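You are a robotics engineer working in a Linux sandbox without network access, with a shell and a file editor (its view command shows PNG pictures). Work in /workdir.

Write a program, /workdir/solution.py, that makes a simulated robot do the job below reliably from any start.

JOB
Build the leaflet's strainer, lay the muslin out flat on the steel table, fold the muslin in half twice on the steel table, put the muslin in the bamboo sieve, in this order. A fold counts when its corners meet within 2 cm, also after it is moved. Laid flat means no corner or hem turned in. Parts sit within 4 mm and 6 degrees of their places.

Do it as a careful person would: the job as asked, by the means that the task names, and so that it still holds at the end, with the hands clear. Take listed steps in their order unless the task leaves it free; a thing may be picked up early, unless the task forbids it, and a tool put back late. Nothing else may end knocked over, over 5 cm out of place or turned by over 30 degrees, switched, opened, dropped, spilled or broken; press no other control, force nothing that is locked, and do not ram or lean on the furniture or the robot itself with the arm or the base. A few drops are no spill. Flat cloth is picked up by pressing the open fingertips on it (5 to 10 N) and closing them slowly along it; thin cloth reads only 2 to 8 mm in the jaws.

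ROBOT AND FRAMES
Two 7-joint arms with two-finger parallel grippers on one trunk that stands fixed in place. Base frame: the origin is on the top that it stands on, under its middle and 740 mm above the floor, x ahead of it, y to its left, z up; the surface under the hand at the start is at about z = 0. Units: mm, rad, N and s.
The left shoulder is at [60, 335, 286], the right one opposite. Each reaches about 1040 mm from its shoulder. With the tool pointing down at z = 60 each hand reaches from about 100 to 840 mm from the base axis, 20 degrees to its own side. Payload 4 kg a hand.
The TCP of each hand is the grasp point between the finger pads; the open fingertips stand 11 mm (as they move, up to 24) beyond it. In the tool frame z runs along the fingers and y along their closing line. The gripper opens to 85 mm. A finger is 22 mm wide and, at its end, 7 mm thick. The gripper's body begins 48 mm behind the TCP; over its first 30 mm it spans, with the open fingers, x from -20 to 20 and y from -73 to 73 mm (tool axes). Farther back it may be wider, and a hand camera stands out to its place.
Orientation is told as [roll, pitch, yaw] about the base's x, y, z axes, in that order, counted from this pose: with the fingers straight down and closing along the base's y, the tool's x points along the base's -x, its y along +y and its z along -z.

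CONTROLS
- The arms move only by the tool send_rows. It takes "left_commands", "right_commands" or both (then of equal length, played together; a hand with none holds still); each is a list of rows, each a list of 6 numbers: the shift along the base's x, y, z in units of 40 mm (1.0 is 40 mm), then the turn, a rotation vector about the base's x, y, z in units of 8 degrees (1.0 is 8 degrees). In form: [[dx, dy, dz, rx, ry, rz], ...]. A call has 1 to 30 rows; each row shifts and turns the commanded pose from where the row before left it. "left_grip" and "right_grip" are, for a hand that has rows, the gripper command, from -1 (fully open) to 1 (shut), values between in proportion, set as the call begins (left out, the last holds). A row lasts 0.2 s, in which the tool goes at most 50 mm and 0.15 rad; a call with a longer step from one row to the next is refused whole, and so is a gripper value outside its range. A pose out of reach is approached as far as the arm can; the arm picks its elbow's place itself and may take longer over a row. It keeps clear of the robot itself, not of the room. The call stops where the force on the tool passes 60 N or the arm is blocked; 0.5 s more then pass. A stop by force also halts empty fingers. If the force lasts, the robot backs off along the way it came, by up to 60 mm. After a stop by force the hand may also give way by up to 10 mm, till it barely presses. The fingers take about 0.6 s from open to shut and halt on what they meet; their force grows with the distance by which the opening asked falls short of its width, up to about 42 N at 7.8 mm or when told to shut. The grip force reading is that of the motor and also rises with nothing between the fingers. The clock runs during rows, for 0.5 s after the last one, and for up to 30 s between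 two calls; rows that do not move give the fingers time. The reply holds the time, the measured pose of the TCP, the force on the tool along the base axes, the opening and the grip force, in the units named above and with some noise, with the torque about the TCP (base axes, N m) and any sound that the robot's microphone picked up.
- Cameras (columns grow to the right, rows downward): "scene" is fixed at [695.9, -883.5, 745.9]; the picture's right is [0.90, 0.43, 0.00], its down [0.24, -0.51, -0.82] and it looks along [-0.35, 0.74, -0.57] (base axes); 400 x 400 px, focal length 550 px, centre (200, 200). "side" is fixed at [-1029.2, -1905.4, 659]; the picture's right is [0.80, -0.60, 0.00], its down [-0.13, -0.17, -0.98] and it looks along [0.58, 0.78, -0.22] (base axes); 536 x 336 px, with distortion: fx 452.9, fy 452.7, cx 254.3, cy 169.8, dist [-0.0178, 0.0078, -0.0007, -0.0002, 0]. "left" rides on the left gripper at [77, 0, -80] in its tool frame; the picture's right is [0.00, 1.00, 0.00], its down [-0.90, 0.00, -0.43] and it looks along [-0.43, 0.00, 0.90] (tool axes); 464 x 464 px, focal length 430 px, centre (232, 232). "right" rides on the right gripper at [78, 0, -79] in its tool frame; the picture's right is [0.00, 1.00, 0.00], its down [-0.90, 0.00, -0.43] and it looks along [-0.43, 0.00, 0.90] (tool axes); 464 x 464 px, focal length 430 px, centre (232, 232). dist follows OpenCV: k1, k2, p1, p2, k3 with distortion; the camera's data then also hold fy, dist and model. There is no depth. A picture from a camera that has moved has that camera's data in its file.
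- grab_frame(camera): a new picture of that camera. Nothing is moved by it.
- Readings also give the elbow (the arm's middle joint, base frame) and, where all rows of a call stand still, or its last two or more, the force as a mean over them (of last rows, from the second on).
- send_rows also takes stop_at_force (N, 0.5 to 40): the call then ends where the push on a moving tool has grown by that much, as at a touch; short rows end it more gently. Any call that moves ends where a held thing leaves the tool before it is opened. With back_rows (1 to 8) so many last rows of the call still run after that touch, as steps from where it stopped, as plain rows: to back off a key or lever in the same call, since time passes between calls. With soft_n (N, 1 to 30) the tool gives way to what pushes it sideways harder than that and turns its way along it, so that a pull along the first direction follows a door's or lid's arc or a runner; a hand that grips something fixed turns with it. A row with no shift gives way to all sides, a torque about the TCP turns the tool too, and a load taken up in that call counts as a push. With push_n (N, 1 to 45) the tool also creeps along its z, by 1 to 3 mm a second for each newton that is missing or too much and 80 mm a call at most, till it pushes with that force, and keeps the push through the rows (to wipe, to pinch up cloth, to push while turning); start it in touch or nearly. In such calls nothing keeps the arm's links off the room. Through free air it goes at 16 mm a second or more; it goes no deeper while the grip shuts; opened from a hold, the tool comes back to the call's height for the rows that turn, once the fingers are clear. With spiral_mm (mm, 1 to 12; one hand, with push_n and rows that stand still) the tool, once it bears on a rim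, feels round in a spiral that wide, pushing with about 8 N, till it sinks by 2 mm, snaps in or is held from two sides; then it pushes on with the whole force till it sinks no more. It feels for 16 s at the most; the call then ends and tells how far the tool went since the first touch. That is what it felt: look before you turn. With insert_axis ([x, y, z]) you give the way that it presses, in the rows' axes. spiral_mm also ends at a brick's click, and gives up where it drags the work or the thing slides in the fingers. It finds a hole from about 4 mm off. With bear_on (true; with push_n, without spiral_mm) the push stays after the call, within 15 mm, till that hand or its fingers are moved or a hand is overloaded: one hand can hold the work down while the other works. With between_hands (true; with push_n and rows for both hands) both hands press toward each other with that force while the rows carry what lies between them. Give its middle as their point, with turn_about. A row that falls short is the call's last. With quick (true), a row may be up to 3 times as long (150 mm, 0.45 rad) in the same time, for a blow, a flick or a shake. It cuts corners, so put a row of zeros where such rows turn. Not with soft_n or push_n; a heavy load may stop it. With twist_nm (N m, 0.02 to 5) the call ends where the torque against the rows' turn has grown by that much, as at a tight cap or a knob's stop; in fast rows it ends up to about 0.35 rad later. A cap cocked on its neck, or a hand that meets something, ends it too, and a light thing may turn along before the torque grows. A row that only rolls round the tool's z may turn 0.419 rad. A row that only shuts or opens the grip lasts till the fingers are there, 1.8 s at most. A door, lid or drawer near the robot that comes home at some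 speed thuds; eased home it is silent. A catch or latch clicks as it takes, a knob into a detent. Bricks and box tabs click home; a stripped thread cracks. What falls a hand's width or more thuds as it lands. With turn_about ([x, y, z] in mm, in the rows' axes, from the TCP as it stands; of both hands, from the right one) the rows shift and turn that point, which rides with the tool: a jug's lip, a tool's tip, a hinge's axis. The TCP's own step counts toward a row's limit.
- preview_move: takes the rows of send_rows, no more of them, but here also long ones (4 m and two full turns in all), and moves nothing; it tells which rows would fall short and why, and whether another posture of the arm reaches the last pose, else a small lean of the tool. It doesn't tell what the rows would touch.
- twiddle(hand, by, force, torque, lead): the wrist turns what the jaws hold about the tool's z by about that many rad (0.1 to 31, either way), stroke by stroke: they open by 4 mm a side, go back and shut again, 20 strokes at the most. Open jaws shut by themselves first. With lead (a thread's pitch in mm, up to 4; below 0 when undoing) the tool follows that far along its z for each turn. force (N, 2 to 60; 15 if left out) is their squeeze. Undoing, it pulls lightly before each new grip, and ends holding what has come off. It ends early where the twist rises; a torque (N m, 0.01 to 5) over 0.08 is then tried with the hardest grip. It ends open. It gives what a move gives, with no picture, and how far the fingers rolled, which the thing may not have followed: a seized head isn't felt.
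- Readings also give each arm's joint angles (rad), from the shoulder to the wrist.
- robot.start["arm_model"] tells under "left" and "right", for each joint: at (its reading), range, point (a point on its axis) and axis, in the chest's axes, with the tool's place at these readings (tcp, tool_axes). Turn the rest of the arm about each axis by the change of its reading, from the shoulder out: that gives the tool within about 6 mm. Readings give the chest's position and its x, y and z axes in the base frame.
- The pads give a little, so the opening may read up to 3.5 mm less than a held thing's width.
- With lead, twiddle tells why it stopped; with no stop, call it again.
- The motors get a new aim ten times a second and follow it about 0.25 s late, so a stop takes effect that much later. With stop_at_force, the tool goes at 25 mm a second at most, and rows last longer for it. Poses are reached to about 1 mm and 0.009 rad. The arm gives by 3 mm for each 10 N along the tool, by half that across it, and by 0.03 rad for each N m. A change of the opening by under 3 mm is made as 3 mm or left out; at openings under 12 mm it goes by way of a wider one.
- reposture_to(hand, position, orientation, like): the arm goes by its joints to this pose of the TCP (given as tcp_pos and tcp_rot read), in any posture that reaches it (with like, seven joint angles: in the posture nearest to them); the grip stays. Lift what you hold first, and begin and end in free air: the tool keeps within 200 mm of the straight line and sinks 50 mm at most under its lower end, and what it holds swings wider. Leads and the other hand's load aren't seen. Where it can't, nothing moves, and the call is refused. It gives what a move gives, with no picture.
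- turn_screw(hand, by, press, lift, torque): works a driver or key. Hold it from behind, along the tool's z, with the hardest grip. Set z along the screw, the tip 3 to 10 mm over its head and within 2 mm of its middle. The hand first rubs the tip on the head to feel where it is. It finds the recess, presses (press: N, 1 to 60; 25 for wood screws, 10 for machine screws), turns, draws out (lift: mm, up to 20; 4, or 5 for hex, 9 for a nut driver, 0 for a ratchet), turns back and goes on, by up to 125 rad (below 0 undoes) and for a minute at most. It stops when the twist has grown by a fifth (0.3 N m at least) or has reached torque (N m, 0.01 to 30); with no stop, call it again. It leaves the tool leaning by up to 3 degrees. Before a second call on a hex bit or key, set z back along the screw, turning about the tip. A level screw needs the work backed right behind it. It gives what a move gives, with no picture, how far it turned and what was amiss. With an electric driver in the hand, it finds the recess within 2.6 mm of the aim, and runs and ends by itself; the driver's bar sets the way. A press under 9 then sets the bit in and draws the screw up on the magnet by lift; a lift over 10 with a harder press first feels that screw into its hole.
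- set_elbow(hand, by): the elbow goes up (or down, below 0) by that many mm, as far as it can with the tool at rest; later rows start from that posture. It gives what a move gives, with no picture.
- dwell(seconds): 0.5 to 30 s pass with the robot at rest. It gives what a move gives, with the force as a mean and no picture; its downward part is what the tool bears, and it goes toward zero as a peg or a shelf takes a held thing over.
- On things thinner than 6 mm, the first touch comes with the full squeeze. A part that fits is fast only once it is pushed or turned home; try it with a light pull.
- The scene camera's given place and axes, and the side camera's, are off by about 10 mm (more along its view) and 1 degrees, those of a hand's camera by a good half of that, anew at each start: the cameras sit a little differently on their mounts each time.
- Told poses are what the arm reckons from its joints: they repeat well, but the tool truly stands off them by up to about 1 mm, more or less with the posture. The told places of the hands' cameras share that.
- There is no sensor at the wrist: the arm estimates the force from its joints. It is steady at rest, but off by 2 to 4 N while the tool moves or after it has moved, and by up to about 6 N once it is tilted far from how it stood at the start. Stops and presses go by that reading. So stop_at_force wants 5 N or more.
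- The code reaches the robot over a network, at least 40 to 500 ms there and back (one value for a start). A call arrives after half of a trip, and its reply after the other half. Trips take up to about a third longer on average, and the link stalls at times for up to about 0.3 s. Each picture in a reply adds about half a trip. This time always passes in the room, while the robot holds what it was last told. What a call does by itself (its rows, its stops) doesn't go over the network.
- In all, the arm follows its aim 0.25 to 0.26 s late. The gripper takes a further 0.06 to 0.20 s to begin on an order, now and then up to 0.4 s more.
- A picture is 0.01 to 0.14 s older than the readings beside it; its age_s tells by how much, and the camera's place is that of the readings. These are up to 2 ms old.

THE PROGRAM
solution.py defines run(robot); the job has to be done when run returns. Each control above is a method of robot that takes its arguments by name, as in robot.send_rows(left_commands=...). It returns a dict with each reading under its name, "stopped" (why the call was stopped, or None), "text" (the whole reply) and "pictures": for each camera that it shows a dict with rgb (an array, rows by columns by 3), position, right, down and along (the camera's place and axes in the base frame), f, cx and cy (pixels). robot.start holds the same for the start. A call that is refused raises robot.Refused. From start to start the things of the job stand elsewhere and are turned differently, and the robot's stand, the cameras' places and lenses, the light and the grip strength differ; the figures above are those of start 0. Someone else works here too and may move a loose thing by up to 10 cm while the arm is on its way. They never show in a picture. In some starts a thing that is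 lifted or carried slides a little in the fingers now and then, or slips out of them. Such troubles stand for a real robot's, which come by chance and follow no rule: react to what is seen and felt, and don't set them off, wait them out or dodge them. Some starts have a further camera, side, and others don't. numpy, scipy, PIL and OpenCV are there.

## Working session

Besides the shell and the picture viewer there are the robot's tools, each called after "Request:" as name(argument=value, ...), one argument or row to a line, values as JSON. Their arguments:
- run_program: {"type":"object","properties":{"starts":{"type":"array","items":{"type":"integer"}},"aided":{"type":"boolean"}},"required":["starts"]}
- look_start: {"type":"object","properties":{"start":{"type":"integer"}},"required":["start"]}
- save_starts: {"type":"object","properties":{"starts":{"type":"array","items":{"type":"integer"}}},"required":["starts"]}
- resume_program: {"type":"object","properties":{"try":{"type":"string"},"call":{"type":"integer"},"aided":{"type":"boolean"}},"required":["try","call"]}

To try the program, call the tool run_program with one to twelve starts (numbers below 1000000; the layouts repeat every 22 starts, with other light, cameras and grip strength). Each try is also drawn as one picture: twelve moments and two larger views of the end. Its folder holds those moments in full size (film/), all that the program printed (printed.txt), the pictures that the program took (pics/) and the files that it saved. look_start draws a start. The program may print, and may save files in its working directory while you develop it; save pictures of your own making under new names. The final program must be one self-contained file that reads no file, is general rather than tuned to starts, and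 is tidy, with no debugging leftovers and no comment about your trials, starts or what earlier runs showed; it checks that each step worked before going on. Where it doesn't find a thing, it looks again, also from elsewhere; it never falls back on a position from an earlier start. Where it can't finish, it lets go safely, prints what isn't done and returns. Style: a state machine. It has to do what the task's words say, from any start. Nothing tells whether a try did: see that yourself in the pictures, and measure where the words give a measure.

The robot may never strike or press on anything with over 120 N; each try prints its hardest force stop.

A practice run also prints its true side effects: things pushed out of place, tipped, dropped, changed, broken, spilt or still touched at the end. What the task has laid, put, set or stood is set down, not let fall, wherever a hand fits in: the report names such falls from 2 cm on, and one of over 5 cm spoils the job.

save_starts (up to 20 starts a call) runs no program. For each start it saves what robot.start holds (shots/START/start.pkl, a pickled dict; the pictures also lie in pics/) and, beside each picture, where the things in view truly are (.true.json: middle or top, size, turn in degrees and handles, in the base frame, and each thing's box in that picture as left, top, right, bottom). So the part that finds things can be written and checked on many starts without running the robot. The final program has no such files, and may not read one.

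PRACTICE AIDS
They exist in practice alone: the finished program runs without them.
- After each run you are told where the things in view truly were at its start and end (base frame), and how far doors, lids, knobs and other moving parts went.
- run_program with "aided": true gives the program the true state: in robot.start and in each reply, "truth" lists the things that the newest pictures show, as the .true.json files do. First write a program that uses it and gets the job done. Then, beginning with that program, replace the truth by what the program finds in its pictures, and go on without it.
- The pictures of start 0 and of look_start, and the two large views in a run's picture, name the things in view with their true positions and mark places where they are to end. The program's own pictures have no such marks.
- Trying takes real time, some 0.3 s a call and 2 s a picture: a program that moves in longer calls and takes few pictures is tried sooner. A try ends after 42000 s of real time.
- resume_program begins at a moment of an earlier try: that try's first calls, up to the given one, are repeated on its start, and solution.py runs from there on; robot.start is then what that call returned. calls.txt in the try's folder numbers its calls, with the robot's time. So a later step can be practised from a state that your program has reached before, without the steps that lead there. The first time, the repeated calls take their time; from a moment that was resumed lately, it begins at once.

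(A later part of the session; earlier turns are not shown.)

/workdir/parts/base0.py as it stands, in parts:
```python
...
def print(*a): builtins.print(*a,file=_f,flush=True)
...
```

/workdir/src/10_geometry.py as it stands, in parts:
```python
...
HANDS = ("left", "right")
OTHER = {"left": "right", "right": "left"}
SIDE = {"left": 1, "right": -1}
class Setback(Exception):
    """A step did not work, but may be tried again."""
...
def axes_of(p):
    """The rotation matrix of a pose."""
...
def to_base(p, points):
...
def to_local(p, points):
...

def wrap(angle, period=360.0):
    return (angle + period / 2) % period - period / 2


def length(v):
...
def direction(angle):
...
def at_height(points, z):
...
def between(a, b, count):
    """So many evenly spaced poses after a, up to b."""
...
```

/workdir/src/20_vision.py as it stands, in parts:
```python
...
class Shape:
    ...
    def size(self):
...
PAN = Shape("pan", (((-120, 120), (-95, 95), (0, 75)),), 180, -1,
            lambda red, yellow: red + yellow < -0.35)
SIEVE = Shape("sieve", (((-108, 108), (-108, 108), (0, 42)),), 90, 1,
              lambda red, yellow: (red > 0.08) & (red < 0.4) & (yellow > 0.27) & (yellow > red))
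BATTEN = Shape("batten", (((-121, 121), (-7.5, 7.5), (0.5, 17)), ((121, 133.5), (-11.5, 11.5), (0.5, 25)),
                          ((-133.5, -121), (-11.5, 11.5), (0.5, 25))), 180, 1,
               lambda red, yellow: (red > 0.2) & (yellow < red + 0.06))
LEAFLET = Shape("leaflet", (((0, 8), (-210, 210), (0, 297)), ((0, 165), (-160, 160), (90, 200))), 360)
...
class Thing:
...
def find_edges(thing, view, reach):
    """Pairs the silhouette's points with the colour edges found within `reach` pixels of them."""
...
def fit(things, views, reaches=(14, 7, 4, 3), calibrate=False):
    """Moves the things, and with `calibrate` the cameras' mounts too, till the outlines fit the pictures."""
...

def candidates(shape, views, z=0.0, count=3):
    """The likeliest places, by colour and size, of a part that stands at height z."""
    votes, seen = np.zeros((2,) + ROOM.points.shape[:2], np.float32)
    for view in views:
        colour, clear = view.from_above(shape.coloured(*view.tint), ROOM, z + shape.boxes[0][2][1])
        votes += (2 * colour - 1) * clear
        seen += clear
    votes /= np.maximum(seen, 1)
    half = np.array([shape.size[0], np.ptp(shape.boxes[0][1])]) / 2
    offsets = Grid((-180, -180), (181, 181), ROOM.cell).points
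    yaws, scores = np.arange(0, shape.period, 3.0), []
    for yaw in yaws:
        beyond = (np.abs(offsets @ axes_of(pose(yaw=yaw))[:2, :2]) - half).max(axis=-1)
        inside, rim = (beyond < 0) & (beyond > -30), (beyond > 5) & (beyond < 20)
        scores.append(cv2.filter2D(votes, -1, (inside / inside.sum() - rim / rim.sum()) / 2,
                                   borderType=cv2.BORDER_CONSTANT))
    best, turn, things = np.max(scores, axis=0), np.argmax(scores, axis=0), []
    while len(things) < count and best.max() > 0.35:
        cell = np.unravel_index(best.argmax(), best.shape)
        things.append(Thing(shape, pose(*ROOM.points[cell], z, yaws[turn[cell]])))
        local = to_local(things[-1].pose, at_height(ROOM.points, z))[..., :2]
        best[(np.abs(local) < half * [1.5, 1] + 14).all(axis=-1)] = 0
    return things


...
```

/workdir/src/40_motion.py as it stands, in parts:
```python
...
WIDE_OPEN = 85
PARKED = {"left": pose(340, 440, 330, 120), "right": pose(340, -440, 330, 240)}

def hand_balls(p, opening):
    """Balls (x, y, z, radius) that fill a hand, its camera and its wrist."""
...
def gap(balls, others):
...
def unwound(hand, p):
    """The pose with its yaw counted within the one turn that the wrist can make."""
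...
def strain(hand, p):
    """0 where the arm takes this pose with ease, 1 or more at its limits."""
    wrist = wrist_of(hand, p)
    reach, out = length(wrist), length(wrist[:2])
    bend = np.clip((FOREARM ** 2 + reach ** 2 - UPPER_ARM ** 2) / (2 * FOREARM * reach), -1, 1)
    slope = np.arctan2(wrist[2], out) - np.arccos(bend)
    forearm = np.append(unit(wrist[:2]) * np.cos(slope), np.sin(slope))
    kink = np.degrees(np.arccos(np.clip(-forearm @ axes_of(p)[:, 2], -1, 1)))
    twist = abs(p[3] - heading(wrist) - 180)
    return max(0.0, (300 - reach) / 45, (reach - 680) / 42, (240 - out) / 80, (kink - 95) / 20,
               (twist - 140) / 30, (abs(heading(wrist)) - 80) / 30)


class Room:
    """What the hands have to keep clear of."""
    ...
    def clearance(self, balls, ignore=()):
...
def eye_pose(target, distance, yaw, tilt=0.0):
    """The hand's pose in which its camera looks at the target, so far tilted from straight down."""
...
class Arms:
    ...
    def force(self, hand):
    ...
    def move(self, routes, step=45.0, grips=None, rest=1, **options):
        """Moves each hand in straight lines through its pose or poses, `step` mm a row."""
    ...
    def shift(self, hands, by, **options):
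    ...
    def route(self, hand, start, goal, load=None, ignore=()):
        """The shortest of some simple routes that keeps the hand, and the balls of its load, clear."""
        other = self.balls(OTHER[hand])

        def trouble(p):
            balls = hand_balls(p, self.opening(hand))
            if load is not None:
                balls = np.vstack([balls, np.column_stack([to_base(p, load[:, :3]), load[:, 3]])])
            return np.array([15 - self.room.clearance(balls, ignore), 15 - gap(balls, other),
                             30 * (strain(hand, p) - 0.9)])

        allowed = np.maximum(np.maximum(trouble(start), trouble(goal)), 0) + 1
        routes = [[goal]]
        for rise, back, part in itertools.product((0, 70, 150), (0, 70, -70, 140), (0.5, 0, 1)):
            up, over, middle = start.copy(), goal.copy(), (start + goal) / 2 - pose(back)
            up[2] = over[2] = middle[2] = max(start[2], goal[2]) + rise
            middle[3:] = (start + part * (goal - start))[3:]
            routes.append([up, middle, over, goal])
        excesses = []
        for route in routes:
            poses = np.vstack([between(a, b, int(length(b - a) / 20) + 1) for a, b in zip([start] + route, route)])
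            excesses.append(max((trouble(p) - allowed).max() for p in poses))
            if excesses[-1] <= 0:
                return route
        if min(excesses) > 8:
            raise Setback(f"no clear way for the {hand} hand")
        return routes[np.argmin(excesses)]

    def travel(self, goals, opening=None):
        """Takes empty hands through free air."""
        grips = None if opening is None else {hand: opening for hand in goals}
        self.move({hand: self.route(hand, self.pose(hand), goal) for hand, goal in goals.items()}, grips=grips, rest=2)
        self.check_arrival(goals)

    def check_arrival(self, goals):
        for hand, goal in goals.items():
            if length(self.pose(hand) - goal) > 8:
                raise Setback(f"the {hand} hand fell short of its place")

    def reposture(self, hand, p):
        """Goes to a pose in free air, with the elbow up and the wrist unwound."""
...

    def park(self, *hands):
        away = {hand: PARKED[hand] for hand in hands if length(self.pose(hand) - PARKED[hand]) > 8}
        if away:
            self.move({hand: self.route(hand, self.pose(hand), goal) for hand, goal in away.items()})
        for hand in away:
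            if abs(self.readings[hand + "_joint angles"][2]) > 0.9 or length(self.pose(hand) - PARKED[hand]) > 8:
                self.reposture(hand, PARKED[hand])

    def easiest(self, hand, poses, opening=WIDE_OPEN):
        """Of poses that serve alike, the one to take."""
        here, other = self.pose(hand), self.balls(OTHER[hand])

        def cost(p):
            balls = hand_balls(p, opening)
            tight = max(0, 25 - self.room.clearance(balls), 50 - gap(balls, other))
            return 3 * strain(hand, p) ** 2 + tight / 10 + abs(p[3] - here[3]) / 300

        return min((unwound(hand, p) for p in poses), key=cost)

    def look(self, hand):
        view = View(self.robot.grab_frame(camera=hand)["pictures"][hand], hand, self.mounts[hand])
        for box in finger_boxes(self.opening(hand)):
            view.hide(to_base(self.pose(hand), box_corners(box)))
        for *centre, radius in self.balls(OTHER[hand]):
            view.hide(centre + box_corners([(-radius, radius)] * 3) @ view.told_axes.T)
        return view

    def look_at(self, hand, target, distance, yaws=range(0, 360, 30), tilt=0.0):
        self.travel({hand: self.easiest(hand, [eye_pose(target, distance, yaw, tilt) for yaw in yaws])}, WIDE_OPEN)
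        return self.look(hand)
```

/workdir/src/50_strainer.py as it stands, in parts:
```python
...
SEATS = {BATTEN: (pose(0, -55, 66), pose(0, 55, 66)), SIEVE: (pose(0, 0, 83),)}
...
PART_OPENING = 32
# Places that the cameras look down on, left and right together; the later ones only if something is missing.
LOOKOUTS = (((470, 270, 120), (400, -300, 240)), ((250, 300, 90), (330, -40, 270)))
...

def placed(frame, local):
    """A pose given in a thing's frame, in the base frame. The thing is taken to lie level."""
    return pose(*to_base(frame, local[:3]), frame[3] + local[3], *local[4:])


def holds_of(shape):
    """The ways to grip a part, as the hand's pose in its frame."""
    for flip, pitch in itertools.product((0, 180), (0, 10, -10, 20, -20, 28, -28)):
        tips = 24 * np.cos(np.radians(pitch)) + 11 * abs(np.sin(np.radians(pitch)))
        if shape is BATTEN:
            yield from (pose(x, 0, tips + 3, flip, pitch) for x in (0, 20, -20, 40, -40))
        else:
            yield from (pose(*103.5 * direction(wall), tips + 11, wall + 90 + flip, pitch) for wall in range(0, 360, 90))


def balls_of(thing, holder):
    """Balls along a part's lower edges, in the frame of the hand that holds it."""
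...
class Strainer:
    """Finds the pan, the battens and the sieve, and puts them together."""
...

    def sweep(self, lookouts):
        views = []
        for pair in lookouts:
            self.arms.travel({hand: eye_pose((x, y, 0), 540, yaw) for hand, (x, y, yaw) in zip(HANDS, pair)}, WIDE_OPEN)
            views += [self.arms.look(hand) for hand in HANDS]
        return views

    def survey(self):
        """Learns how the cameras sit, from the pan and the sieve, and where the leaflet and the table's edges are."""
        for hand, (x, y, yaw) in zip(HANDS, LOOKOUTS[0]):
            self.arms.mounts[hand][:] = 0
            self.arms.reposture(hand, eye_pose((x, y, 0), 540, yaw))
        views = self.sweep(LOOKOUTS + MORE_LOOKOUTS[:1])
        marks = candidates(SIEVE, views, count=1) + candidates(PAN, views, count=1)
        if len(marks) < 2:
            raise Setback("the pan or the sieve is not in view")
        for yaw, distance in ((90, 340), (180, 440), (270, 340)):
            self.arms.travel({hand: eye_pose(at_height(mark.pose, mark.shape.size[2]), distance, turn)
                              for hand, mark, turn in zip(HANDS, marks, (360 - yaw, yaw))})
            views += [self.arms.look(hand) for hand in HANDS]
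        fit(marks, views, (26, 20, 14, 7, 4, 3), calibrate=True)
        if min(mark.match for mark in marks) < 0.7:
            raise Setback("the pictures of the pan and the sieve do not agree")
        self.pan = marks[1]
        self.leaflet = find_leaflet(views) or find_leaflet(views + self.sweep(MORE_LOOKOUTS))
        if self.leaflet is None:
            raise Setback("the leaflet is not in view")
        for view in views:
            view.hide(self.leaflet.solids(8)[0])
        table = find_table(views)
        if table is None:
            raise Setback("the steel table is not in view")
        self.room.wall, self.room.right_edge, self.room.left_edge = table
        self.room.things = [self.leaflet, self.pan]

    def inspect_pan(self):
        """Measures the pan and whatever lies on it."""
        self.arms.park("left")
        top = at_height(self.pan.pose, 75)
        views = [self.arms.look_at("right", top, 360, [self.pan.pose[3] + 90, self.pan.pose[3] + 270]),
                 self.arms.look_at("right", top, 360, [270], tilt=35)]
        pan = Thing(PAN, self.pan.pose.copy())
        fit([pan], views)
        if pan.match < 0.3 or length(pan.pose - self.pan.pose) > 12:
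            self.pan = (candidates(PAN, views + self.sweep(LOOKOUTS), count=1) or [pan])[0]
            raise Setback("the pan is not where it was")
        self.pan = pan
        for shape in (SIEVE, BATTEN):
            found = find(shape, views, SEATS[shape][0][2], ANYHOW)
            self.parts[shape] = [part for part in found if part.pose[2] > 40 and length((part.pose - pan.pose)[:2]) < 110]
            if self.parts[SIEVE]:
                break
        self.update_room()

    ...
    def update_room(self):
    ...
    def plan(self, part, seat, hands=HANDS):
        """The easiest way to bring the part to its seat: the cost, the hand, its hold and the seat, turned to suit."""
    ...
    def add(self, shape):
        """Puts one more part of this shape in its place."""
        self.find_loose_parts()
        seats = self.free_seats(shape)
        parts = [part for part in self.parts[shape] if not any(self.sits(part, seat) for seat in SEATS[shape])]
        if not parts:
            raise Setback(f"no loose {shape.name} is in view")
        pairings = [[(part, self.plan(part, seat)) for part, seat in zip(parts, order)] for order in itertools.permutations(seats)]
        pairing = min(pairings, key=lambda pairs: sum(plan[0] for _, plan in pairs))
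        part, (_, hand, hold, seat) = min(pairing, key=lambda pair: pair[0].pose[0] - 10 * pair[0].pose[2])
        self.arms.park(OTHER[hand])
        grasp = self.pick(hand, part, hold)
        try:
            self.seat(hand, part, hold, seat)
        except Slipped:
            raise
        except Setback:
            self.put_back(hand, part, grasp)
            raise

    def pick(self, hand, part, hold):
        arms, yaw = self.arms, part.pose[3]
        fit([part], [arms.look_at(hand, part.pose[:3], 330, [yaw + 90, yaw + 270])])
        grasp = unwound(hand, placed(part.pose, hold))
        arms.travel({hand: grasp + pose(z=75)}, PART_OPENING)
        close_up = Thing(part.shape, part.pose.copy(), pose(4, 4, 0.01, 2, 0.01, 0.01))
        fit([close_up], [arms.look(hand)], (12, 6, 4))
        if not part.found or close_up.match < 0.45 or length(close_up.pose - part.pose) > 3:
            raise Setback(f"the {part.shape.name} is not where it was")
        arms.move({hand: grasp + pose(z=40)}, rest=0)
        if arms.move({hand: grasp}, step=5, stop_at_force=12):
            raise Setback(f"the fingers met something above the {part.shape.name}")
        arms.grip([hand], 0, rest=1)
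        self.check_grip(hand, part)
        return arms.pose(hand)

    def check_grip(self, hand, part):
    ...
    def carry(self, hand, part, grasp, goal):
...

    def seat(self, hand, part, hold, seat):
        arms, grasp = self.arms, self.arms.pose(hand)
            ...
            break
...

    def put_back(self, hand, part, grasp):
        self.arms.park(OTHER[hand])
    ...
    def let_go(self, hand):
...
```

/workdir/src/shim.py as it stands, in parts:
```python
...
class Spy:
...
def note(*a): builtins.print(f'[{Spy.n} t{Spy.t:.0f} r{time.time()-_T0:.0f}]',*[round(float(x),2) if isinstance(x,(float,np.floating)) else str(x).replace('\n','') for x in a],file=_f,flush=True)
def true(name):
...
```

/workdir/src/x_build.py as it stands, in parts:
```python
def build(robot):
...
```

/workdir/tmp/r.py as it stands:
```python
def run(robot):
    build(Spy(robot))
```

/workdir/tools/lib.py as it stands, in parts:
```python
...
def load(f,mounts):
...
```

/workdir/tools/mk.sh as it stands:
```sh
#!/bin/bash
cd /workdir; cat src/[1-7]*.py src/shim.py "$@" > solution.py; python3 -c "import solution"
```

View /workdir/tmp/v.png

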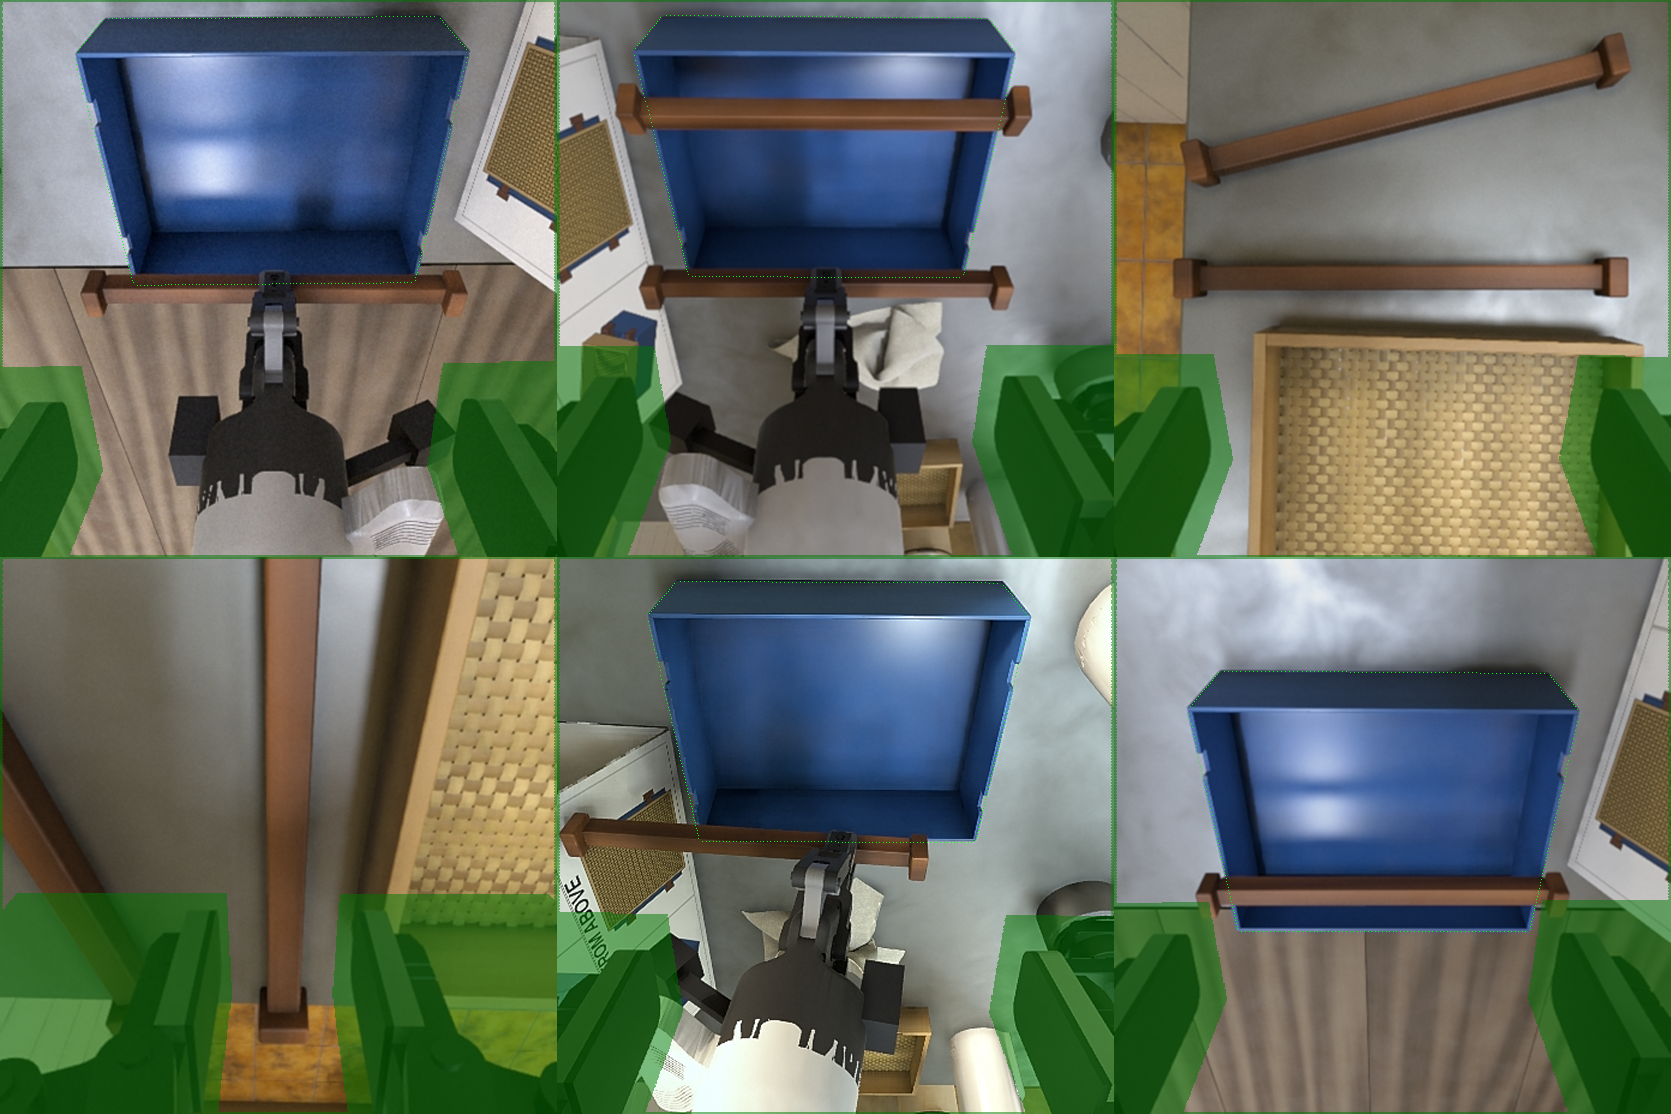

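```bash
cd /workdir && python3 - <<'E'
s=open('src/10_geometry.py').read()
s=s.replace('''def wrap(''','''def pose_from(place, axes, yaw_near):
    roll, pitch, yaw = Rotation.from_matrix(axes).as_euler("xyz", degrees=True)
    return pose(*place, yaw_near + wrap(yaw - yaw_near), pitch, roll)


def placed(frame, local):
    """A pose that is given in this frame, in the base frame."""
    return pose_from(to_base(frame, local[:3]), axes_of(frame) @ axes_of(local), frame[3] + local[3])


def seen_from(frame, p):
    """A pose that is given in the base frame, in this frame."""
    return pose_from(to_local(frame, p[:3]), axes_of(frame).T @ axes_of(p), p[3] - frame[3])


def wrap(''')
open('src/10_geometry.py','w').write(s)

s=open('src/20_vision.py').read()
s=s.replace('''def candidates(''','''def slide_to_fit(thing, view, along, farthest):
    """Shifts the thing along a line to where its outline fits the picture best."""
    start, shifts = thing.pose[:3].copy(), np.arange(-farthest, farthest + 1, 2.0)
    hits = [find_edges(Thing(thing.shape, thing.pose + pose(*shift * along)), view, 3)[4] for shift in shifts]
    thing.pose[:3] = start + shifts[np.argmax(hits)] * along


def candidates(''') if False else s
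open('src/20_vision.py','w').write(s)

s=open('src/40_motion.py').read()
a=s.index('    def travel('); b=s.index('    def check_arrival')
s=s[:a]+'''    def travel(self, goals, opening=None):
        """Takes empty hands through free air."""
        grips = None if opening is None else {hand: opening for hand in goals}
        self.move({hand: self.route(hand, self.pose(hand), goal) for hand, goal in goals.items()}, grips=grips, rest=2)
        for hand, goal in goals.items():
            awry = abs(self.readings[hand + "_joint angles"][2]) > 0.9 or length(self.pose(hand) - goal) > 8
            balls = self.balls(hand)
            if awry and goal[2] > 200 and min(self.room.clearance(balls), gap(balls, self.balls(OTHER[hand]))) > 90:
                self.reposture(hand, goal)
        self.check_arrival(goals)

'''+s[b:]
a=s.index('    def park('); b=s.index('    def look(self')
s=s[:a]+'''    def park(self, *hands):
        away = {hand: PARKED[hand] for hand in hands if length(self.pose(hand) - PARKED[hand]) > 8}
        if away:
            self.travel(away)

    def viewpoint(self, hand, target, distance, yaws=range(0, 360, 30), tilts=(0, 12, 25)):
        """The easiest of these poses for looking at the target. The first of the tilts is preferred."""
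        def cost(p):
            balls = hand_balls(p, WIDE_OPEN)
            tight = max(0, 30 - self.room.clearance(balls), 50 - gap(balls, self.balls(OTHER[hand])))
            return (3 * strain(hand, p) ** 2 + tight / 10 + abs(p[3] - self.pose(hand)[3]) / 400
                    + abs(p[4] - poses[0][4]) / 60)

        poses = [unwound(hand, eye_pose(target, distance, yaw, tilt)) for tilt in tilts for yaw in yaws]
        return min(poses, key=cost)

'''+s[b:]
a=s.index('    def look_at(')
s=s[:a]+'''    def look_from(self, viewpoints):
        self.travel(viewpoints, WIDE_OPEN)
        return [self.look(hand) for hand in viewpoints]

    def look_at(self, hand, *where, **how):
        return self.look_from({hand: self.viewpoint(hand, *where, **how)})[0]
'''
s=s.replace('PARKED = {"left": pose(340, 440, 330, 120), "right": pose(340, -440, 330, 240)}','PARKED = {"left": pose(400, 420, 320, 150), "right": pose(400, -440, 320, 210)}')
s=s.replace('(240 - out) / 80','(270 - out) / 110')
open('src/40_motion.py','w').write(s)

s=open('src/50_strainer.py').read()
a=s.index('def placed('); b=s.index('def holds_of')
s=s[:a]+s[b:]
a=s.index('# Places that'); b=s.index('def holds_of')
s=s[:a]+'''# Views of the table (x, y, yaw, tilt), for the left and the right camera together.
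LOOKOUTS = (((510, 290, 150, 0), (400, -280, 240, 10)), ((240, 270, 150, 25), (330, -20, 270, 10)))
MORE_LOOKOUTS = (((560, 200, 210, 0), (200, -250, 210, 30)), ((220, 60, 180, 25), (530, -400, 180, 0)))


def lookout(x, y, yaw, tilt):
    return eye_pose((x, y, 0), 540, yaw, tilt)


'''+s[b:]
a=s.index('    def sweep('); b=s.index('        fit(marks, views')
s=s[:a]+'''    def sweep(self, lookouts):
        return [view for pair in lookouts
                for view in self.arms.look_from({hand: lookout(*where) for hand, where in zip(HANDS, pair)})]

    def survey(self):
        """Learns how the cameras sit, from the pan and the sieve, and where the leaflet and the table's edges are."""
        arms = self.arms
        for hand, where in zip(HANDS, LOOKOUTS[0]):
            arms.mounts[hand][:] = 0
            arms.reposture(hand, lookout(*where))
        views = self.sweep(LOOKOUTS)
        marks = candidates(SIEVE, views, count=1) + candidates(PAN, views, count=1)
        if len(marks) < 2:
            raise Setback("the pan or the sieve is not in view")
        for turn, distance in ((-80, 340), (0, 440), (80, 340)):
            views += arms.look_from({
                hand: arms.viewpoint(hand, at_height(mark.pose, mark.shape.size[2]), distance,
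                                     180 + SIDE[hand] * turn + np.arange(-30, 31, 15), (0, 12, 25, 35))
                for hand, mark in zip(HANDS, marks)})
'''+s[b:]
s=s.replace('''        views = [self.arms.look_at("right", top, 360, [self.pan.pose[3] + 90, self.pan.pose[3] + 270]),
                 self.arms.look_at("right", top, 360, [270], tilt=35)]''','''        views = [self.arms.look_at("right", top - [0, 45, 0], 370, [270], [tilt]) for tilt in (0, 35)]''')
s=s.replace("330, [yaw + 90, yaw + 270])","330, yaw + np.array([60, 90, 120, 240, 270, 300]))")
a=s.index('    def seat('); b=s.index('    def put_back')
s=s[:a]+'''    def measure_held(self, hand, part, grasp):
        """Looks with the other camera where the held part and the pan under it are."""
        arms, watcher = self.arms, OTHER[hand]
        expected = placed(arms.pose(hand), seen_from(grasp, part.pose))
        view = arms.look_at(watcher, at_height(expected, 110), 420, [180 + 90 * SIDE[watcher]], [45])
        arms.park(watcher)
        along = direction(arms.pose(hand)[3])
        slides = [(other.pose - expected)[:2] @ along for other in candidates(part.shape, [view], expected[2])]
        guesses = [Thing(part.shape, expected + pose(*slide * along), pose(*(0.5 + 20 * np.abs(along)), 3, 0.3, 5, 5))
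                   for slide in [0] + slides if abs(slide) < 110]
        for guess in guesses:
            fit([guess], [view], (16, 10, 5, 3))
        held = max(guesses, key=lambda guess: guess.match)
        pan = Thing(PAN, self.pan.pose.copy(), pose(3, 0.1, 0.01, 0.05, 0.01, 0.01))
        fit([pan], [view], (4, 3))
        note('held', [(g.pose, round(g.match, 2)) for g in guesses], 'expected', expected, 'pan', pan.pose[:2], pan.match, true('sieve'))
        if pan.match < 0.35 or not held.found:
            raise Setback(f"the pan or the held {part.shape.name} is not where it was")
        return held, pan

    def seat(self, hand, part, grasp, seat):
        """Lowers the part into its seat, and feels for the notches if it stops short of them."""
        arms = self.arms
        hover = placed(placed(self.pan.pose, seat), seen_from(part.pose, grasp)) + pose(z=50)
        self.carry(hand, part, grasp, unwound(hand, hover))
        held, pan = self.measure_held(hand, part, grasp)
        goal = placed(placed(pan.pose, seat), seen_from(held.pose, arms.pose(hand)))
        goal[3] = arms.pose(hand)[3] + wrap(goal[3] - arms.pose(hand)[3])
        for above in (22, 14):
            arms.move({hand: goal + pose(z=above)}, step=15)
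        arms.check_arrival({hand: goal + pose(z=above)})
        touched = arms.move({hand: goal - pose(z=2)}, step=3, stop_at_force=8)
        note('touched', hand, goal, touched, arms.pose(hand) - goal, arms.force(hand), true('sieve'))
        if part.shape is BATTEN and arms.pose(hand)[2] > goal[2] + 3:
            arms.shift([hand], (0, 0, 0), push_n=8, spiral_mm=4, insert_axis=[0, 0, -1])
            note('spiral', arms.pose(hand) - goal, true('sieve'))
        self.let_go(hand)

'''+s[b:]
s=s.replace("self.seat(hand, part, hold, seat)","self.seat(hand, part, grasp, seat)")
s=s.replace("        self.check_grip(hand, part)\n        return arms.pose(hand)","        self.check_grip(hand, part)\n        return grasp")
s=s.replace("pose(*(0.5 + 20 * np.abs(along)), 3, 0.3, 5, 5)","play").replace("        guesses = [","        play = pose(*(0.1 + 20 * np.abs(along)), 3, 0.05, 5, 5 if part.shape is SIEVE else 0.01)\n        guesses = [")
open('src/50_strainer.py','w').write(s)
E
cat > tools/t_plan.py <<'E'
exec(open('/workdir/tools/lib.py').read())
import json
class FA(Arms):
    def __init__(s,room): s.room=room; s.P=dict(PARKED)
    def pose(s,h): return s.P[h].copy()
    def opening(s,h): return 32
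def layout(s):
    T=[]
    for f in glob.glob(f'shots/{s}/pics/*.true.json'):
        j=json.load(open(f)); T+=j if isinstance(j,list) else j['things']
    U={(t['name'],tuple(t['centre'])):t for t in T if 'centre' in t}
    g=lambda n:[t for k,t in U.items() if k[0]==n]
    room=Room(); S=Strainer(FA(room),room)
    th=lambda sh,t:Thing(sh,pose(*t['centre'][:2],0,t['yaw']))
    S.pan=th(PAN,g('blue syrup pan')[0]); L=g('strainer leaflet')[0]; y=L['yaw']+90
    S.leaflet=Thing(LEAFLET,pose(*(np.array(L['centre'][:2])-96.5*direction(y)),0,y,26)); room.wall=S.pan.pose[0]+390
    room.left_edge=S.pan.pose[1]+765; room.right_edge=S.pan.pose[1]-135
    S.parts={BATTEN:[th(BATTEN,t) for t in g('sieve batten')],SIEVE:[th(SIEVE,t) for t in g('bamboo sieve')]}; S.update_room()
    return S
if __name__=='__main__':
  for L in LOOKOUTS+MORE_LOOKOUTS: print([round(strain(h,lookout(*w)),2) for h,w in zip(HANDS,L)])
  for s in range(22):
    S=layout(s); A=S.arms; out=[]
    for h,m in zip(HANDS,(S.parts[SIEVE][0],S.pan)):
        A.P[h]=lookout(*LOOKOUTS[1][h=='right'])
        for turn,d in ((-80, 340), (0, 440), (80, 340)):
            v=A.viewpoint(h,at_height(m.pose,m.shape.size[2]),d,180+SIDE[h]*turn+np.arange(-30,31,15),(0,12,25,35)); out.append('%d/%d/%.1f/%d'%(v[3],v[4],strain(h,v),len(A.route(h,A.P[h],v)))); A.P[h]=v
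    A.P=dict(PARKED)
    P=min([[(p,S.plan(p,q)) for p,q in zip(S.parts[BATTEN],o)] for o in itertools.permutations(SEATS[BATTEN])],key=lambda x:sum(a[1][0] for a in x))
    P+=[(p,S.plan(p,SEATS[SIEVE][0])) for p in S.parts[SIEVE]]
    for p,(c,h,hold,seat) in P:
        g=unwound(h,placed(p.pose,hold)); e=unwound(h,placed(placed(S.pan.pose,seat),hold))+pose(z=50); u=g.copy(); u[2]=e[2]; t=time.time()
        try: A.route(h,PARKED[h],g+pose(z=75)); r=A.route(h,u,e,balls_of(p,g),[p]); out.append('| %s %s %.1fs'%(h[0],r[1][:4].astype(int) if len(r)>1 else '-',time.time()-t))
        except Setback: out.append(f'| FAIL {h} {u} {e}')
    print(s,*out)
E
python3 tools/t_plan.py
```

```text
[0.0, 0.0]
[0.0, 0.0]
[0.0, 0.0]
[0.0, 0.0]
0 130/0/0.0/1 150/0/0.0/1 245/13/0.2/1 275/25/0.0/1 210/13/0.1/1 100/25/0.0/1 | r - 0.0s | r - 0.0s | r - 0.0s
1 85/25/0.0/1 150/0/0.0/1 275/25/0.0/1 275/25/0.0/1 210/0/0.0/1 115/25/0.0/1 | l - 0.0s | l [396  18 215 106] 0.3s | l - 0.0s
2 130/0/0.0/1 150/0/0.0/1 245/25/0.1/1 275/25/0.0/1 210/13/0.1/1 100/25/0.0/1 | r - 0.0s | l [385 -44 215 117] 0.3s | r - 0.0s
3 70/25/0.1/1 150/0/0.0/1 245/25/0.0/1 275/25/0.0/1 210/13/0.1/1 100/25/0.0/1 | r - 0.0s | l [327 -26 145 180] 0.2s | r - 0.0s
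4 70/25/0.0/1 150/0/0.0/1 245/25/0.0/1 275/25/0.0/1 210/13/0.2/1 115/25/0.0/1 | r - 0.0s | FAIL left [596. 264. 143. 114.   0.   0.] [ 340. -265.  143.  180.    0.    0.] | r - 0.0s
5 70/25/0.0/1 150/0/0.0/1 230/25/0.1/1 275/25/0.0/1 210/13/0.2/1 115/25/0.0/1 | r - 0.0s | l [456  -1 143  73] 0.1s | r - 0.0s
6 70/25/0.2/1 150/0/0.0/1 230/25/0.0/1 275/25/0.0/1 210/13/0.2/1 115/25/0.0/1 | r - 0.0s | l [410   6 143  43] 0.1s | r - 0.0s
7 85/25/0.0/1 150/0/0.0/1 245/25/0.0/1 275/25/0.0/1 210/13/0.2/1 115/25/0.0/1 | r - 0.0s | l [396   7 213  44] 0.3s | r - 0.0s
8 70/25/0.0/1 150/0/0.0/1 245/25/0.0/1 275/25/0.0/1 210/13/0.2/1 115/25/0.0/1 | r - 0.0s | l [332   3 213 108] 0.4s | r - 0.0s
9 70/25/0.0/1 150/0/0.0/1 230/25/0.0/1 275/25/0.0/1 210/13/0.1/1 100/25/0.0/1 | r - 0.0s | FAIL left [602.  236.  145.3 137.   20.    0. ] [ 340.  -315.   145.3  180.    20.     0. ] | r - 0.0s
10 70/25/0.2/1 150/0/0.0/1 245/25/0.0/1 275/25/0.0/1 210/13/0.2/1 115/25/0.0/1 | r - 0.0s | l [327  23 213 114] 0.7s | r - 0.0s
11 85/25/0.0/1 150/0/0.0/1 245/25/0.0/1 275/25/0.0/1 210/13/0.2/1 115/25/0.0/1 | l - 0.0s | r [457 -82 215 134] 1.1s | r - 0.0s
12 70/25/0.0/1 150/0/0.0/1 230/25/0.0/1 275/25/0.0/1 210/13/0.2/1 115/25/0.0/1 | r - 0.0s | l [344  15 143 100] 0.2s | r - 0.0s
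13 70/25/0.0/1 150/0/0.0/1 245/25/0.0/1 275/25/0.0/1 210/13/0.2/1 115/25/0.0/1 | r - 0.0s | l [308 -20 143 115] 0.2s | r - 0.0s
14 130/0/0.0/1 150/0/0.0/1 245/25/0.0/1 275/25/0.0/1 210/13/0.2/1 115/25/0.0/1 | r - 0.0s | l [467  16 143  58] 0.1s | r - 0.0s
15 70/25/0.0/1 210/25/0.3/4 230/25/0.0/1 275/25/0.0/1 210/13/0.1/1 100/25/0.0/1 | r - 0.0s | FAIL left [590.  158.  145.3 130.   20.    0. ] [ 340.  -315.   145.3  180.    20.     0. ] | r - 0.0s
16 70/25/0.1/1 150/0/0.0/1 260/25/0.0/1 275/25/0.0/1 210/13/0.2/1 115/25/0.0/1 | r - 0.0s | l [325 -13 143 158] 0.2s | r - 0.0s
17 70/25/0.2/1 150/0/0.0/1 229/25/0.0/1 275/25/0.0/1 210/13/0.2/1 115/25/0.0/1 | l - 0.0s | r [295 -89 144  91] 0.2s | r - 0.0s
18 130/0/0.0/1 150/0/0.0/1 245/25/0.1/1 275/25/0.0/1 210/13/0.1/1 100/25/0.0/1 | r - 0.0s | l - 0.0s | r - 0.0s
19 70/25/0.1/1 150/0/0.0/1 245/25/0.0/1 275/25/0.0/1 210/13/0.2/1 115/25/0.0/1 | r - 0.0s | l [404 -15 213 216] 0.3s | r - 0.0s
20 130/0/0.0/1 150/0/0.0/1 245/13/0.2/1 275/25/0.0/1 210/0/0.0/1 85/25/0.0/1 | r - 0.0s | l [325 -27 144  30] 0.1s | r - 0.0s
21 70/25/0.1/1 150/0/0.0/1 230/25/0.1/1 275/25/0.0/1 210/13/0.2/1 115/25/0.0/1 | l [408   5 143  36] 0.1s | r - 0.0s | r - 0.0s
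```

```bash
cd /workdir && python3 - <<'E'
s=open('src/40_motion.py').read()
a=s.index('        allowed = np.maximum'); b=s.index('    def travel(')
s=s[:a]+'''        def routes():
            yield [goal]
            for rise, back, far, turned in itertools.product((0, 70, 150), (0, 70, -70, 140, 220), (0.5, 0.15, 0.85),
                                                             (0.5, 0, 1)):
                up, over, middle = start.copy(), goal.copy(), start + far * (goal - start) - pose(back)
                up[2] = over[2] = middle[2] = max(start[2], goal[2]) + rise
                middle[3:] = (start + turned * (goal - start))[3:]
                yield [up, middle, over, goal]

        at_ends = np.maximum(np.maximum(trouble(start), trouble(goal)), 0)
        for slack in (1, 8):
            for route in routes():
                poses = np.vstack([between(a, b, int(length(b - a) / 20) + 1) for a, b in zip([start] + route, route)])
                if all((trouble(p) < at_ends + slack).all() for p in itertools.chain(poses[::5], poses)):
                    return route
        raise Setback(f"no clear way for the {hand} hand")

'''+s[b:]
open('src/40_motion.py','w').write(s)
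E
python3 tools/t_plan.py | cut -d'|' -f2-; tools/mk.sh src/x_build.py tmp/r.py
```

```text
[0.0, 0.0]
[0.0, 0.0]
[0.0, 0.0]
[0.0, 0.0]
 r - 0.1s | r - 0.0s | r - 0.0s
 l - 0.0s | l [400 258 145 106] 0.0s | l - 0.0s
 r - 0.0s | l [466 144 145 117] 0.0s | r - 0.0s
 r - 0.0s | l [327 -26 145 180] 0.1s | r - 0.0s
 r - 0.1s | l [417 184 143 147] 0.1s | r - 0.0s
 r - 0.0s | l [456  -1 143  73] 0.0s | r - 0.0s
 r - 0.0s | l [410   6 143  43] 0.0s | r - 0.0s
 r - 0.0s | l [414 197 143  44] 0.1s | r - 0.0s
 r - 0.0s | l [425 190 143 144] 0.1s | r - 0.0s
 r - 0.0s | l [422 153 145 180] 0.1s | r - 0.0s
 r - 0.1s | l [415 225 143 114] 0.1s | r - 0.0s
 l - 0.0s | r [399 122 145  89] 0.7s | r - 0.0s
 r - 0.0s | l [515 211 143 100] 0.1s | r - 0.0s
 r - 0.0s | l [453 151 143 147] 0.1s | r - 0.0s
 r - 0.0s | l [467  16 143  58] 0.0s | r - 0.0s
 r - 0.0s | l [412  87 145 180] 0.1s | r - 0.0s
 r - 0.0s | l [482 162 143 136] 0.0s | r - 0.0s
 l - 0.0s | r [431 110 144  91] 0.1s | r - 0.0s
 r - 0.0s | l - 0.0s | r - 0.0s
 r - 0.0s | l [427 159 143 252] 0.1s | r - 0.0s
 r - 0.0s | l [325 -27 144  30] 0.0s | r - 0.0s
 l [408   5 143  36] 0.0s | r - 0.0s | r - 0.0s
```

```bash
cd /workdir && cat > tmp/r.py <<'E'
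def run(robot):
  try:
    room,arms,S=build(Spy(robot))
    c=np.array([300,S.pan.pose[1]+320,0])
    arms.look_at('right',c,460,[270],[0]); arms.look_at('right',c,460,[270],[20]); arms.look_at('right',c,460,[210],[20]); arms.park('right')
  except Exception as e: note(traceback.format_exc()); print('EXC',e)
E
tools/mk.sh src/x_build.py tmp/r.py
```

```text
(no output)
```

Request:
run_program(
  starts=[0,1,9,11,14,20],
  aided=true,
)

```text
start 0: the program ran to its end; ended at 547 s after 251 calls; force stops 0; side effects: none; picture: runs/010_start0/film.png
truly, at the start (base frame, mm): sieve batten middle [520.0, 203.0, 13.0], turned -94.0 degrees; sieve batten middle [342.0, 234.0, 13.0], turned -103.0 degrees; bamboo sieve middle [162.0, 147.0, 21.0], turned 3.0 degrees; muslin middle [270.0, -79.0, 14.0], its own corners [[385.0, -82.0, 1.0], [323.0, -18.0, 2.0], [193.0, -106.0, 1.0], [182.0, -171.0, 1.0]], 24% lying open; steel table top [320.0, -54.0, 0.0], turned 90.0 degrees; bamboo sieve top [162.0, 147.0, 4.0], turned -177.0 degrees; light switch rocker middle [734.0, 150.0, 453.0], turned to 7.0 degrees (shut -7.0, open 7.0); strainer leaflet middle [612.0, -175.0, 133.0], turned -95.0 degrees; blue syrup pan middle [340.0, -370.0, 38.0], turned 0.0 degrees
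truly, at the end (base frame, mm): sieve batten middle [341.0, -315.0, 79.0], turned 0.0 degrees; sieve batten middle [341.0, -425.0, 79.0], turned 180.0 degrees; bamboo sieve middle [341.0, -376.0, 104.0], turned -1.0 degrees; muslin middle [270.0, -79.0, 14.0], its own corners [[385.0, -82.0, 1.0], [323.0, -18.0, 2.0], [193.0, -106.0, 1.0], [182.0, -171.0, 1.0]], 24% lying open; steel table top [320.0, -54.0, 0.0], turned 90.0 degrees; bamboo sieve top [341.0, -376.0, 87.0], turned 179.0 degrees; blue syrup pan middle [340.0, -370.0, 38.0], turned 0.0 degrees; strainer leaflet middle [612.0, -175.0, 133.0], turned -95.0 degrees; light switch rocker middle [734.0, 150.0, 453.0], turned to 7.0 degrees (shut -7.0, open 7.0)
truly, parts that move: light switch rocker turns from -7 (shut) to 7 (open) degrees: 7 at the start, 7 to 7 on the way, 7 at the end
setback stopped in row 6 (right hand): the held thing left the tool; the commanded pose is now the measured one
setback the batten is not between the fingers
setback the pan is not where it was
setback the pan or the held sieve is not where it was
setback the pan or the held sieve is not where it was
setback the pan or the held sieve is not where it was

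start 1: the program ran to its end; ended at 379 s after 195 calls; force stops 0; side effects: none; picture: runs/010_start1/film.png
truly, at the start (base frame, mm): sieve batten middle [402.0, 360.0, 13.0], turned -88.0 degrees; sieve batten middle [502.0, 361.0, 13.0], turned -74.0 degrees; bamboo sieve middle [261.0, 332.0, 21.0], turned 0.0 degrees; muslin middle [304.0, 47.0, 17.0], its own corners [[406.0, 7.0, 1.0], [360.0, 85.0, 2.0], [201.0, 85.0, 1.0], [269.0, -52.0, 1.0]], 20% lying open; steel table top [270.0, 46.0, 0.0], turned 90.0 degrees; bamboo sieve top [261.0, 332.0, 4.0], turned -180.0 degrees; strainer leaflet middle [545.0, -37.0, 133.0], turned -93.0 degrees; light switch rocker middle [684.0, 250.0, 453.0], turned to 7.0 degrees (shut -7.0, open 7.0); blue syrup pan middle [290.0, -270.0, 38.0], turned 0.0 degrees
truly, at the end (base frame, mm): sieve batten middle [402.0, 360.0, 13.0], turned -88.0 degrees; sieve batten middle [502.0, 361.0, 13.0], turned -74.0 degrees; bamboo sieve middle [261.0, 332.0, 21.0], turned 0.0 degrees; muslin middle [304.0, 47.0, 17.0], its own corners [[406.0, 7.0, 1.0], [360.0, 85.0, 2.0], [201.0, 85.0, 1.0], [269.0, -52.0, 1.0]], 20% lying open; steel table top [270.0, 46.0, 0.0], turned 90.0 degrees; bamboo sieve top [261.0, 332.0, 4.0], turned -180.0 degrees; light switch rocker middle [684.0, 250.0, 453.0], turned to 7.0 degrees (shut -7.0, open 7.0); blue syrup pan middle [290.0, -270.0, 38.0], turned 0.0 degrees
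truly, parts that move: light switch rocker turns from -7 (shut) to 7 (open) degrees: 7 at the start, 7 to 7 on the way, 7 at the end
setback the batten is not where it was
setback the batten is not where it was
setback the batten is not where it was
setback the batten is not where it was
setback the batten is not where it was
setback the batten is not where it was
setback the batten is not where it was
setback the batten is not where it was
setback the batten is not where it was

start 9: the program ran to its end; ended at 512 s after 245 calls; force stops 0; side effects: none; picture: runs/010_start9/film.png
truly, at the start (base frame, mm): sieve batten middle [466.0, 250.0, 13.0], turned -90.0 degrees; sieve batten middle [602.0, 236.0, 13.0], turned 137.0 degrees; bamboo sieve middle [284.0, 208.0, 21.0], turned 72.0 degrees; muslin middle [299.0, -77.0, 16.0], its own corners [[401.0, -110.0, 1.0], [358.0, -21.0, 2.0], [204.0, -40.0, 4.0], [217.0, -161.0, 1.0]], 21% lying open; steel table top [320.0, -55.0, 0.0], turned 90.0 degrees; bamboo sieve top [284.0, 208.0, 4.0], turned -108.0 degrees; strainer leaflet middle [620.0, -114.0, 133.0], turned -93.0 degrees; light switch rocker middle [735.0, 150.0, 453.0], turned to 7.0 degrees (shut -7.0, open 7.0); blue syrup pan middle [340.0, -370.0, 38.0], turned 0.0 degrees
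truly, at the end (base frame, mm): sieve batten middle [340.0, -426.0, 79.0], turned 0.0 degrees; sieve batten middle [340.0, -316.0, 79.0], turned -180.0 degrees; bamboo sieve middle [340.0, -375.0, 104.0], turned 91.0 degrees; muslin middle [299.0, -77.0, 16.0], its own corners [[401.0, -110.0, 1.0], [358.0, -21.0, 2.0], [204.0, -40.0, 4.0], [217.0, -161.0, 1.0]], 21% lying open; steel table top [320.0, -55.0, 0.0], turned 90.0 degrees; bamboo sieve top [340.0, -375.0, 87.0], turned -179.0 degrees; blue syrup pan middle [340.0, -370.0, 38.0], turned 0.0 degrees; light switch rocker middle [735.0, 150.0, 453.0], turned to 7.0 degrees (shut -7.0, open 7.0)
truly, parts that move: light switch rocker turns from -7 (shut) to 7 (open) degrees: 7 at the start, 7 to 7 on the way, 7 at the end
setback the batten is not where it was
setback the batten is not where it was
setback the pan is not where it was
setback the pan or the held sieve is not where it was
setback the pan or the held sieve is not where it was
setback the pan or the held sieve is not where it was

start 11: the program ran to its end; ended at 619 s after 269 calls; force stops 0; side effects: none; picture: runs/010_start11/film.png
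truly, at the start (base frame, mm): sieve batten middle [460.0, 290.0, 13.0], turned -88.0 degrees; sieve batten middle [575.0, 210.0, 13.0], turned -91.0 degrees; bamboo sieve middle [311.0, 260.0, 21.0], turned 3.0 degrees; muslin middle [349.0, 15.0, 15.0], its own corners [[467.0, -4.0, 4.0], [419.0, 71.0, 1.0], [286.0, -18.0, 1.0], [314.0, -83.0, 3.0]], 24% lying open; steel table top [320.0, -4.0, 0.0], turned 90.0 degrees; bamboo sieve top [311.0, 260.0, 4.0], turned -177.0 degrees; strainer leaflet middle [605.0, -160.0, 133.0], turned -92.0 degrees; blue syrup pan middle [340.0, -320.0, 38.0], turned 0.0 degrees; light switch rocker middle [735.0, 200.0, 453.0], turned to 7.0 degrees (shut -7.0, open 7.0)
truly, at the end (base frame, mm): sieve batten middle [341.0, -265.0, 79.0], turned 0.0 degrees; sieve batten middle [339.0, -375.0, 79.0], turned 0.0 degrees; bamboo sieve middle [333.0, -320.0, 104.0], turned 1.0 degrees; muslin middle [349.0, 15.0, 15.0], its own corners [[467.0, -4.0, 4.0], [419.0, 71.0, 1.0], [286.0, -18.0, 1.0], [314.0, -83.0, 3.0]], 24% lying open; steel table top [320.0, -4.0, 0.0], turned 90.0 degrees; bamboo sieve top [333.0, -320.0, 87.0], turned -179.0 degrees; blue syrup pan middle [340.0, -320.0, 38.0], turned 0.0 degrees; strainer leaflet middle [605.0, -160.0, 133.0], turned -92.0 degrees; light switch rocker middle [735.0, 200.0, 453.0], turned to 7.0 degrees (shut -7.0, open 7.0)
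truly, parts that move: light switch rocker turns from -7 (shut) to 7 (open) degrees: 7 at the start, 7 to 7 on the way, 7 at the end
setback the pan is not where it was
setback the pan or the held sieve is not where it was
setback the pan or the held sieve is not where it was
setback the pan or the held sieve is not where it was
setback the pan or the held sieve is not where it was
setback the pan or the held sieve is not where it was

start 14: the program ran to its end; ended at 422 s after 227 calls; force stops 0; side effects: none; picture: runs/010_start14/film.png
truly, at the start (base frame, mm): sieve batten middle [436.0, 286.0, 13.0], turned -112.0 degrees; sieve batten middle [594.0, 298.0, 13.0], turned 58.0 degrees; bamboo sieve middle [229.0, 214.0, 21.0], turned -89.0 degrees; muslin middle [296.0, -33.0, 15.0], its own corners [[411.0, -34.0, 1.0], [353.0, 38.0, 2.0], [229.0, -60.0, 5.0], [232.0, -128.0, 1.0]], 23% lying open; steel table top [320.0, -4.0, 0.0], turned 90.0 degrees; bamboo sieve top [229.0, 214.0, 4.0], turned 91.0 degrees; strainer leaflet middle [590.0, -178.0, 133.0], turned -91.0 degrees; blue syrup pan middle [340.0, -320.0, 38.0], turned 0.0 degrees; light switch rocker middle [735.0, 200.0, 453.0], turned to 7.0 degrees (shut -7.0, open 7.0)
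truly, at the end (base frame, mm): sieve batten middle [341.0, -376.0, 79.0], turned -180.0 degrees; sieve batten middle [341.0, -265.0, 79.0], turned 0.0 degrees; bamboo sieve middle [352.0, -321.0, 104.0], turned -90.0 degrees; muslin middle [296.0, -33.0, 15.0], its own corners [[411.0, -34.0, 1.0], [353.0, 38.0, 2.0], [229.0, -60.0, 5.0], [232.0, -128.0, 1.0]], 23% lying open; steel table top [320.0, -4.0, 0.0], turned 90.0 degrees; bamboo sieve top [352.0, -321.0, 87.0], turned -180.0 degrees; blue syrup pan middle [340.0, -320.0, 38.0], turned 0.0 degrees; strainer leaflet middle [590.0, -178.0, 133.0], turned -91.0 degrees; light switch rocker middle [735.0, 200.0, 453.0], turned to 7.0 degrees (shut -7.0, open 7.0)
truly, parts that move: light switch rocker turns from -7 (shut) to 7 (open) degrees: 7 at the start, 7 to 7 on the way, 7 at the end
setback the pan is not where it was
setback the pan is not where it was
setback the pan is not where it was

start 20: the program ran to its end; ended at 397 s after 214 calls; force stops 0; side effects: none; picture: runs/010_start20/film.png
truly, at the start (base frame, mm): sieve batten middle [379.0, 173.0, 13.0], turned -89.0 degrees; sieve batten middle [500.0, 260.0, 13.0], turned -119.0 degrees; bamboo sieve middle [156.0, 148.0, 21.0], turned 91.0 degrees; muslin middle [295.0, -52.0, 15.0], its own corners [[404.0, -29.0, 12.0], [305.0, 64.0, 10.0], [294.0, -114.0, 29.0], [330.0, -192.0, 1.0]], 24% lying open; steel table top [270.0, -54.0, 0.0], turned 90.0 degrees; bamboo sieve top [156.0, 148.0, 4.0], turned -89.0 degrees; light switch rocker middle [684.0, 150.0, 453.0], turned to 7.0 degrees (shut -7.0, open 7.0); strainer leaflet middle [538.0, -112.0, 133.0], turned -87.0 degrees; blue syrup pan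 middle [290.0, -370.0, 38.0], turned 0.0 degrees
truly, at the end (base frame, mm): sieve batten middle [292.0, -424.0, 79.0], turned 0.0 degrees; sieve batten middle [289.0, -314.0, 79.0], turned 180.0 degrees; bamboo sieve middle [290.0, -369.0, 104.0], turned 90.0 degrees; muslin middle [295.0, -52.0, 15.0], its own corners [[404.0, -29.0, 12.0], [305.0, 64.0, 10.0], [294.0, -114.0, 29.0], [330.0, -192.0, 1.0]], 24% lying open; steel table top [270.0, -54.0, 0.0], turned 90.0 degrees; bamboo sieve top [290.0, -369.0, 87.0], turned 180.0 degrees; blue syrup pan middle [290.0, -369.0, 38.0], turned 0.0 degrees; light switch rocker middle [684.0, 150.0, 453.0], turned to 7.0 degrees (shut -7.0, open 7.0); strainer leaflet middle [538.0, -112.0, 133.0], turned -87.0 degrees
truly, parts that move: light switch rocker turns from -7 (shut) to 7 (open) degrees: 7 at the start, 7 to 7 on the way, 7 at the end
setback the pan is not where it was
setback the pan is not where it was
setback the pan is not where it was
setback the pan is not where it was
```

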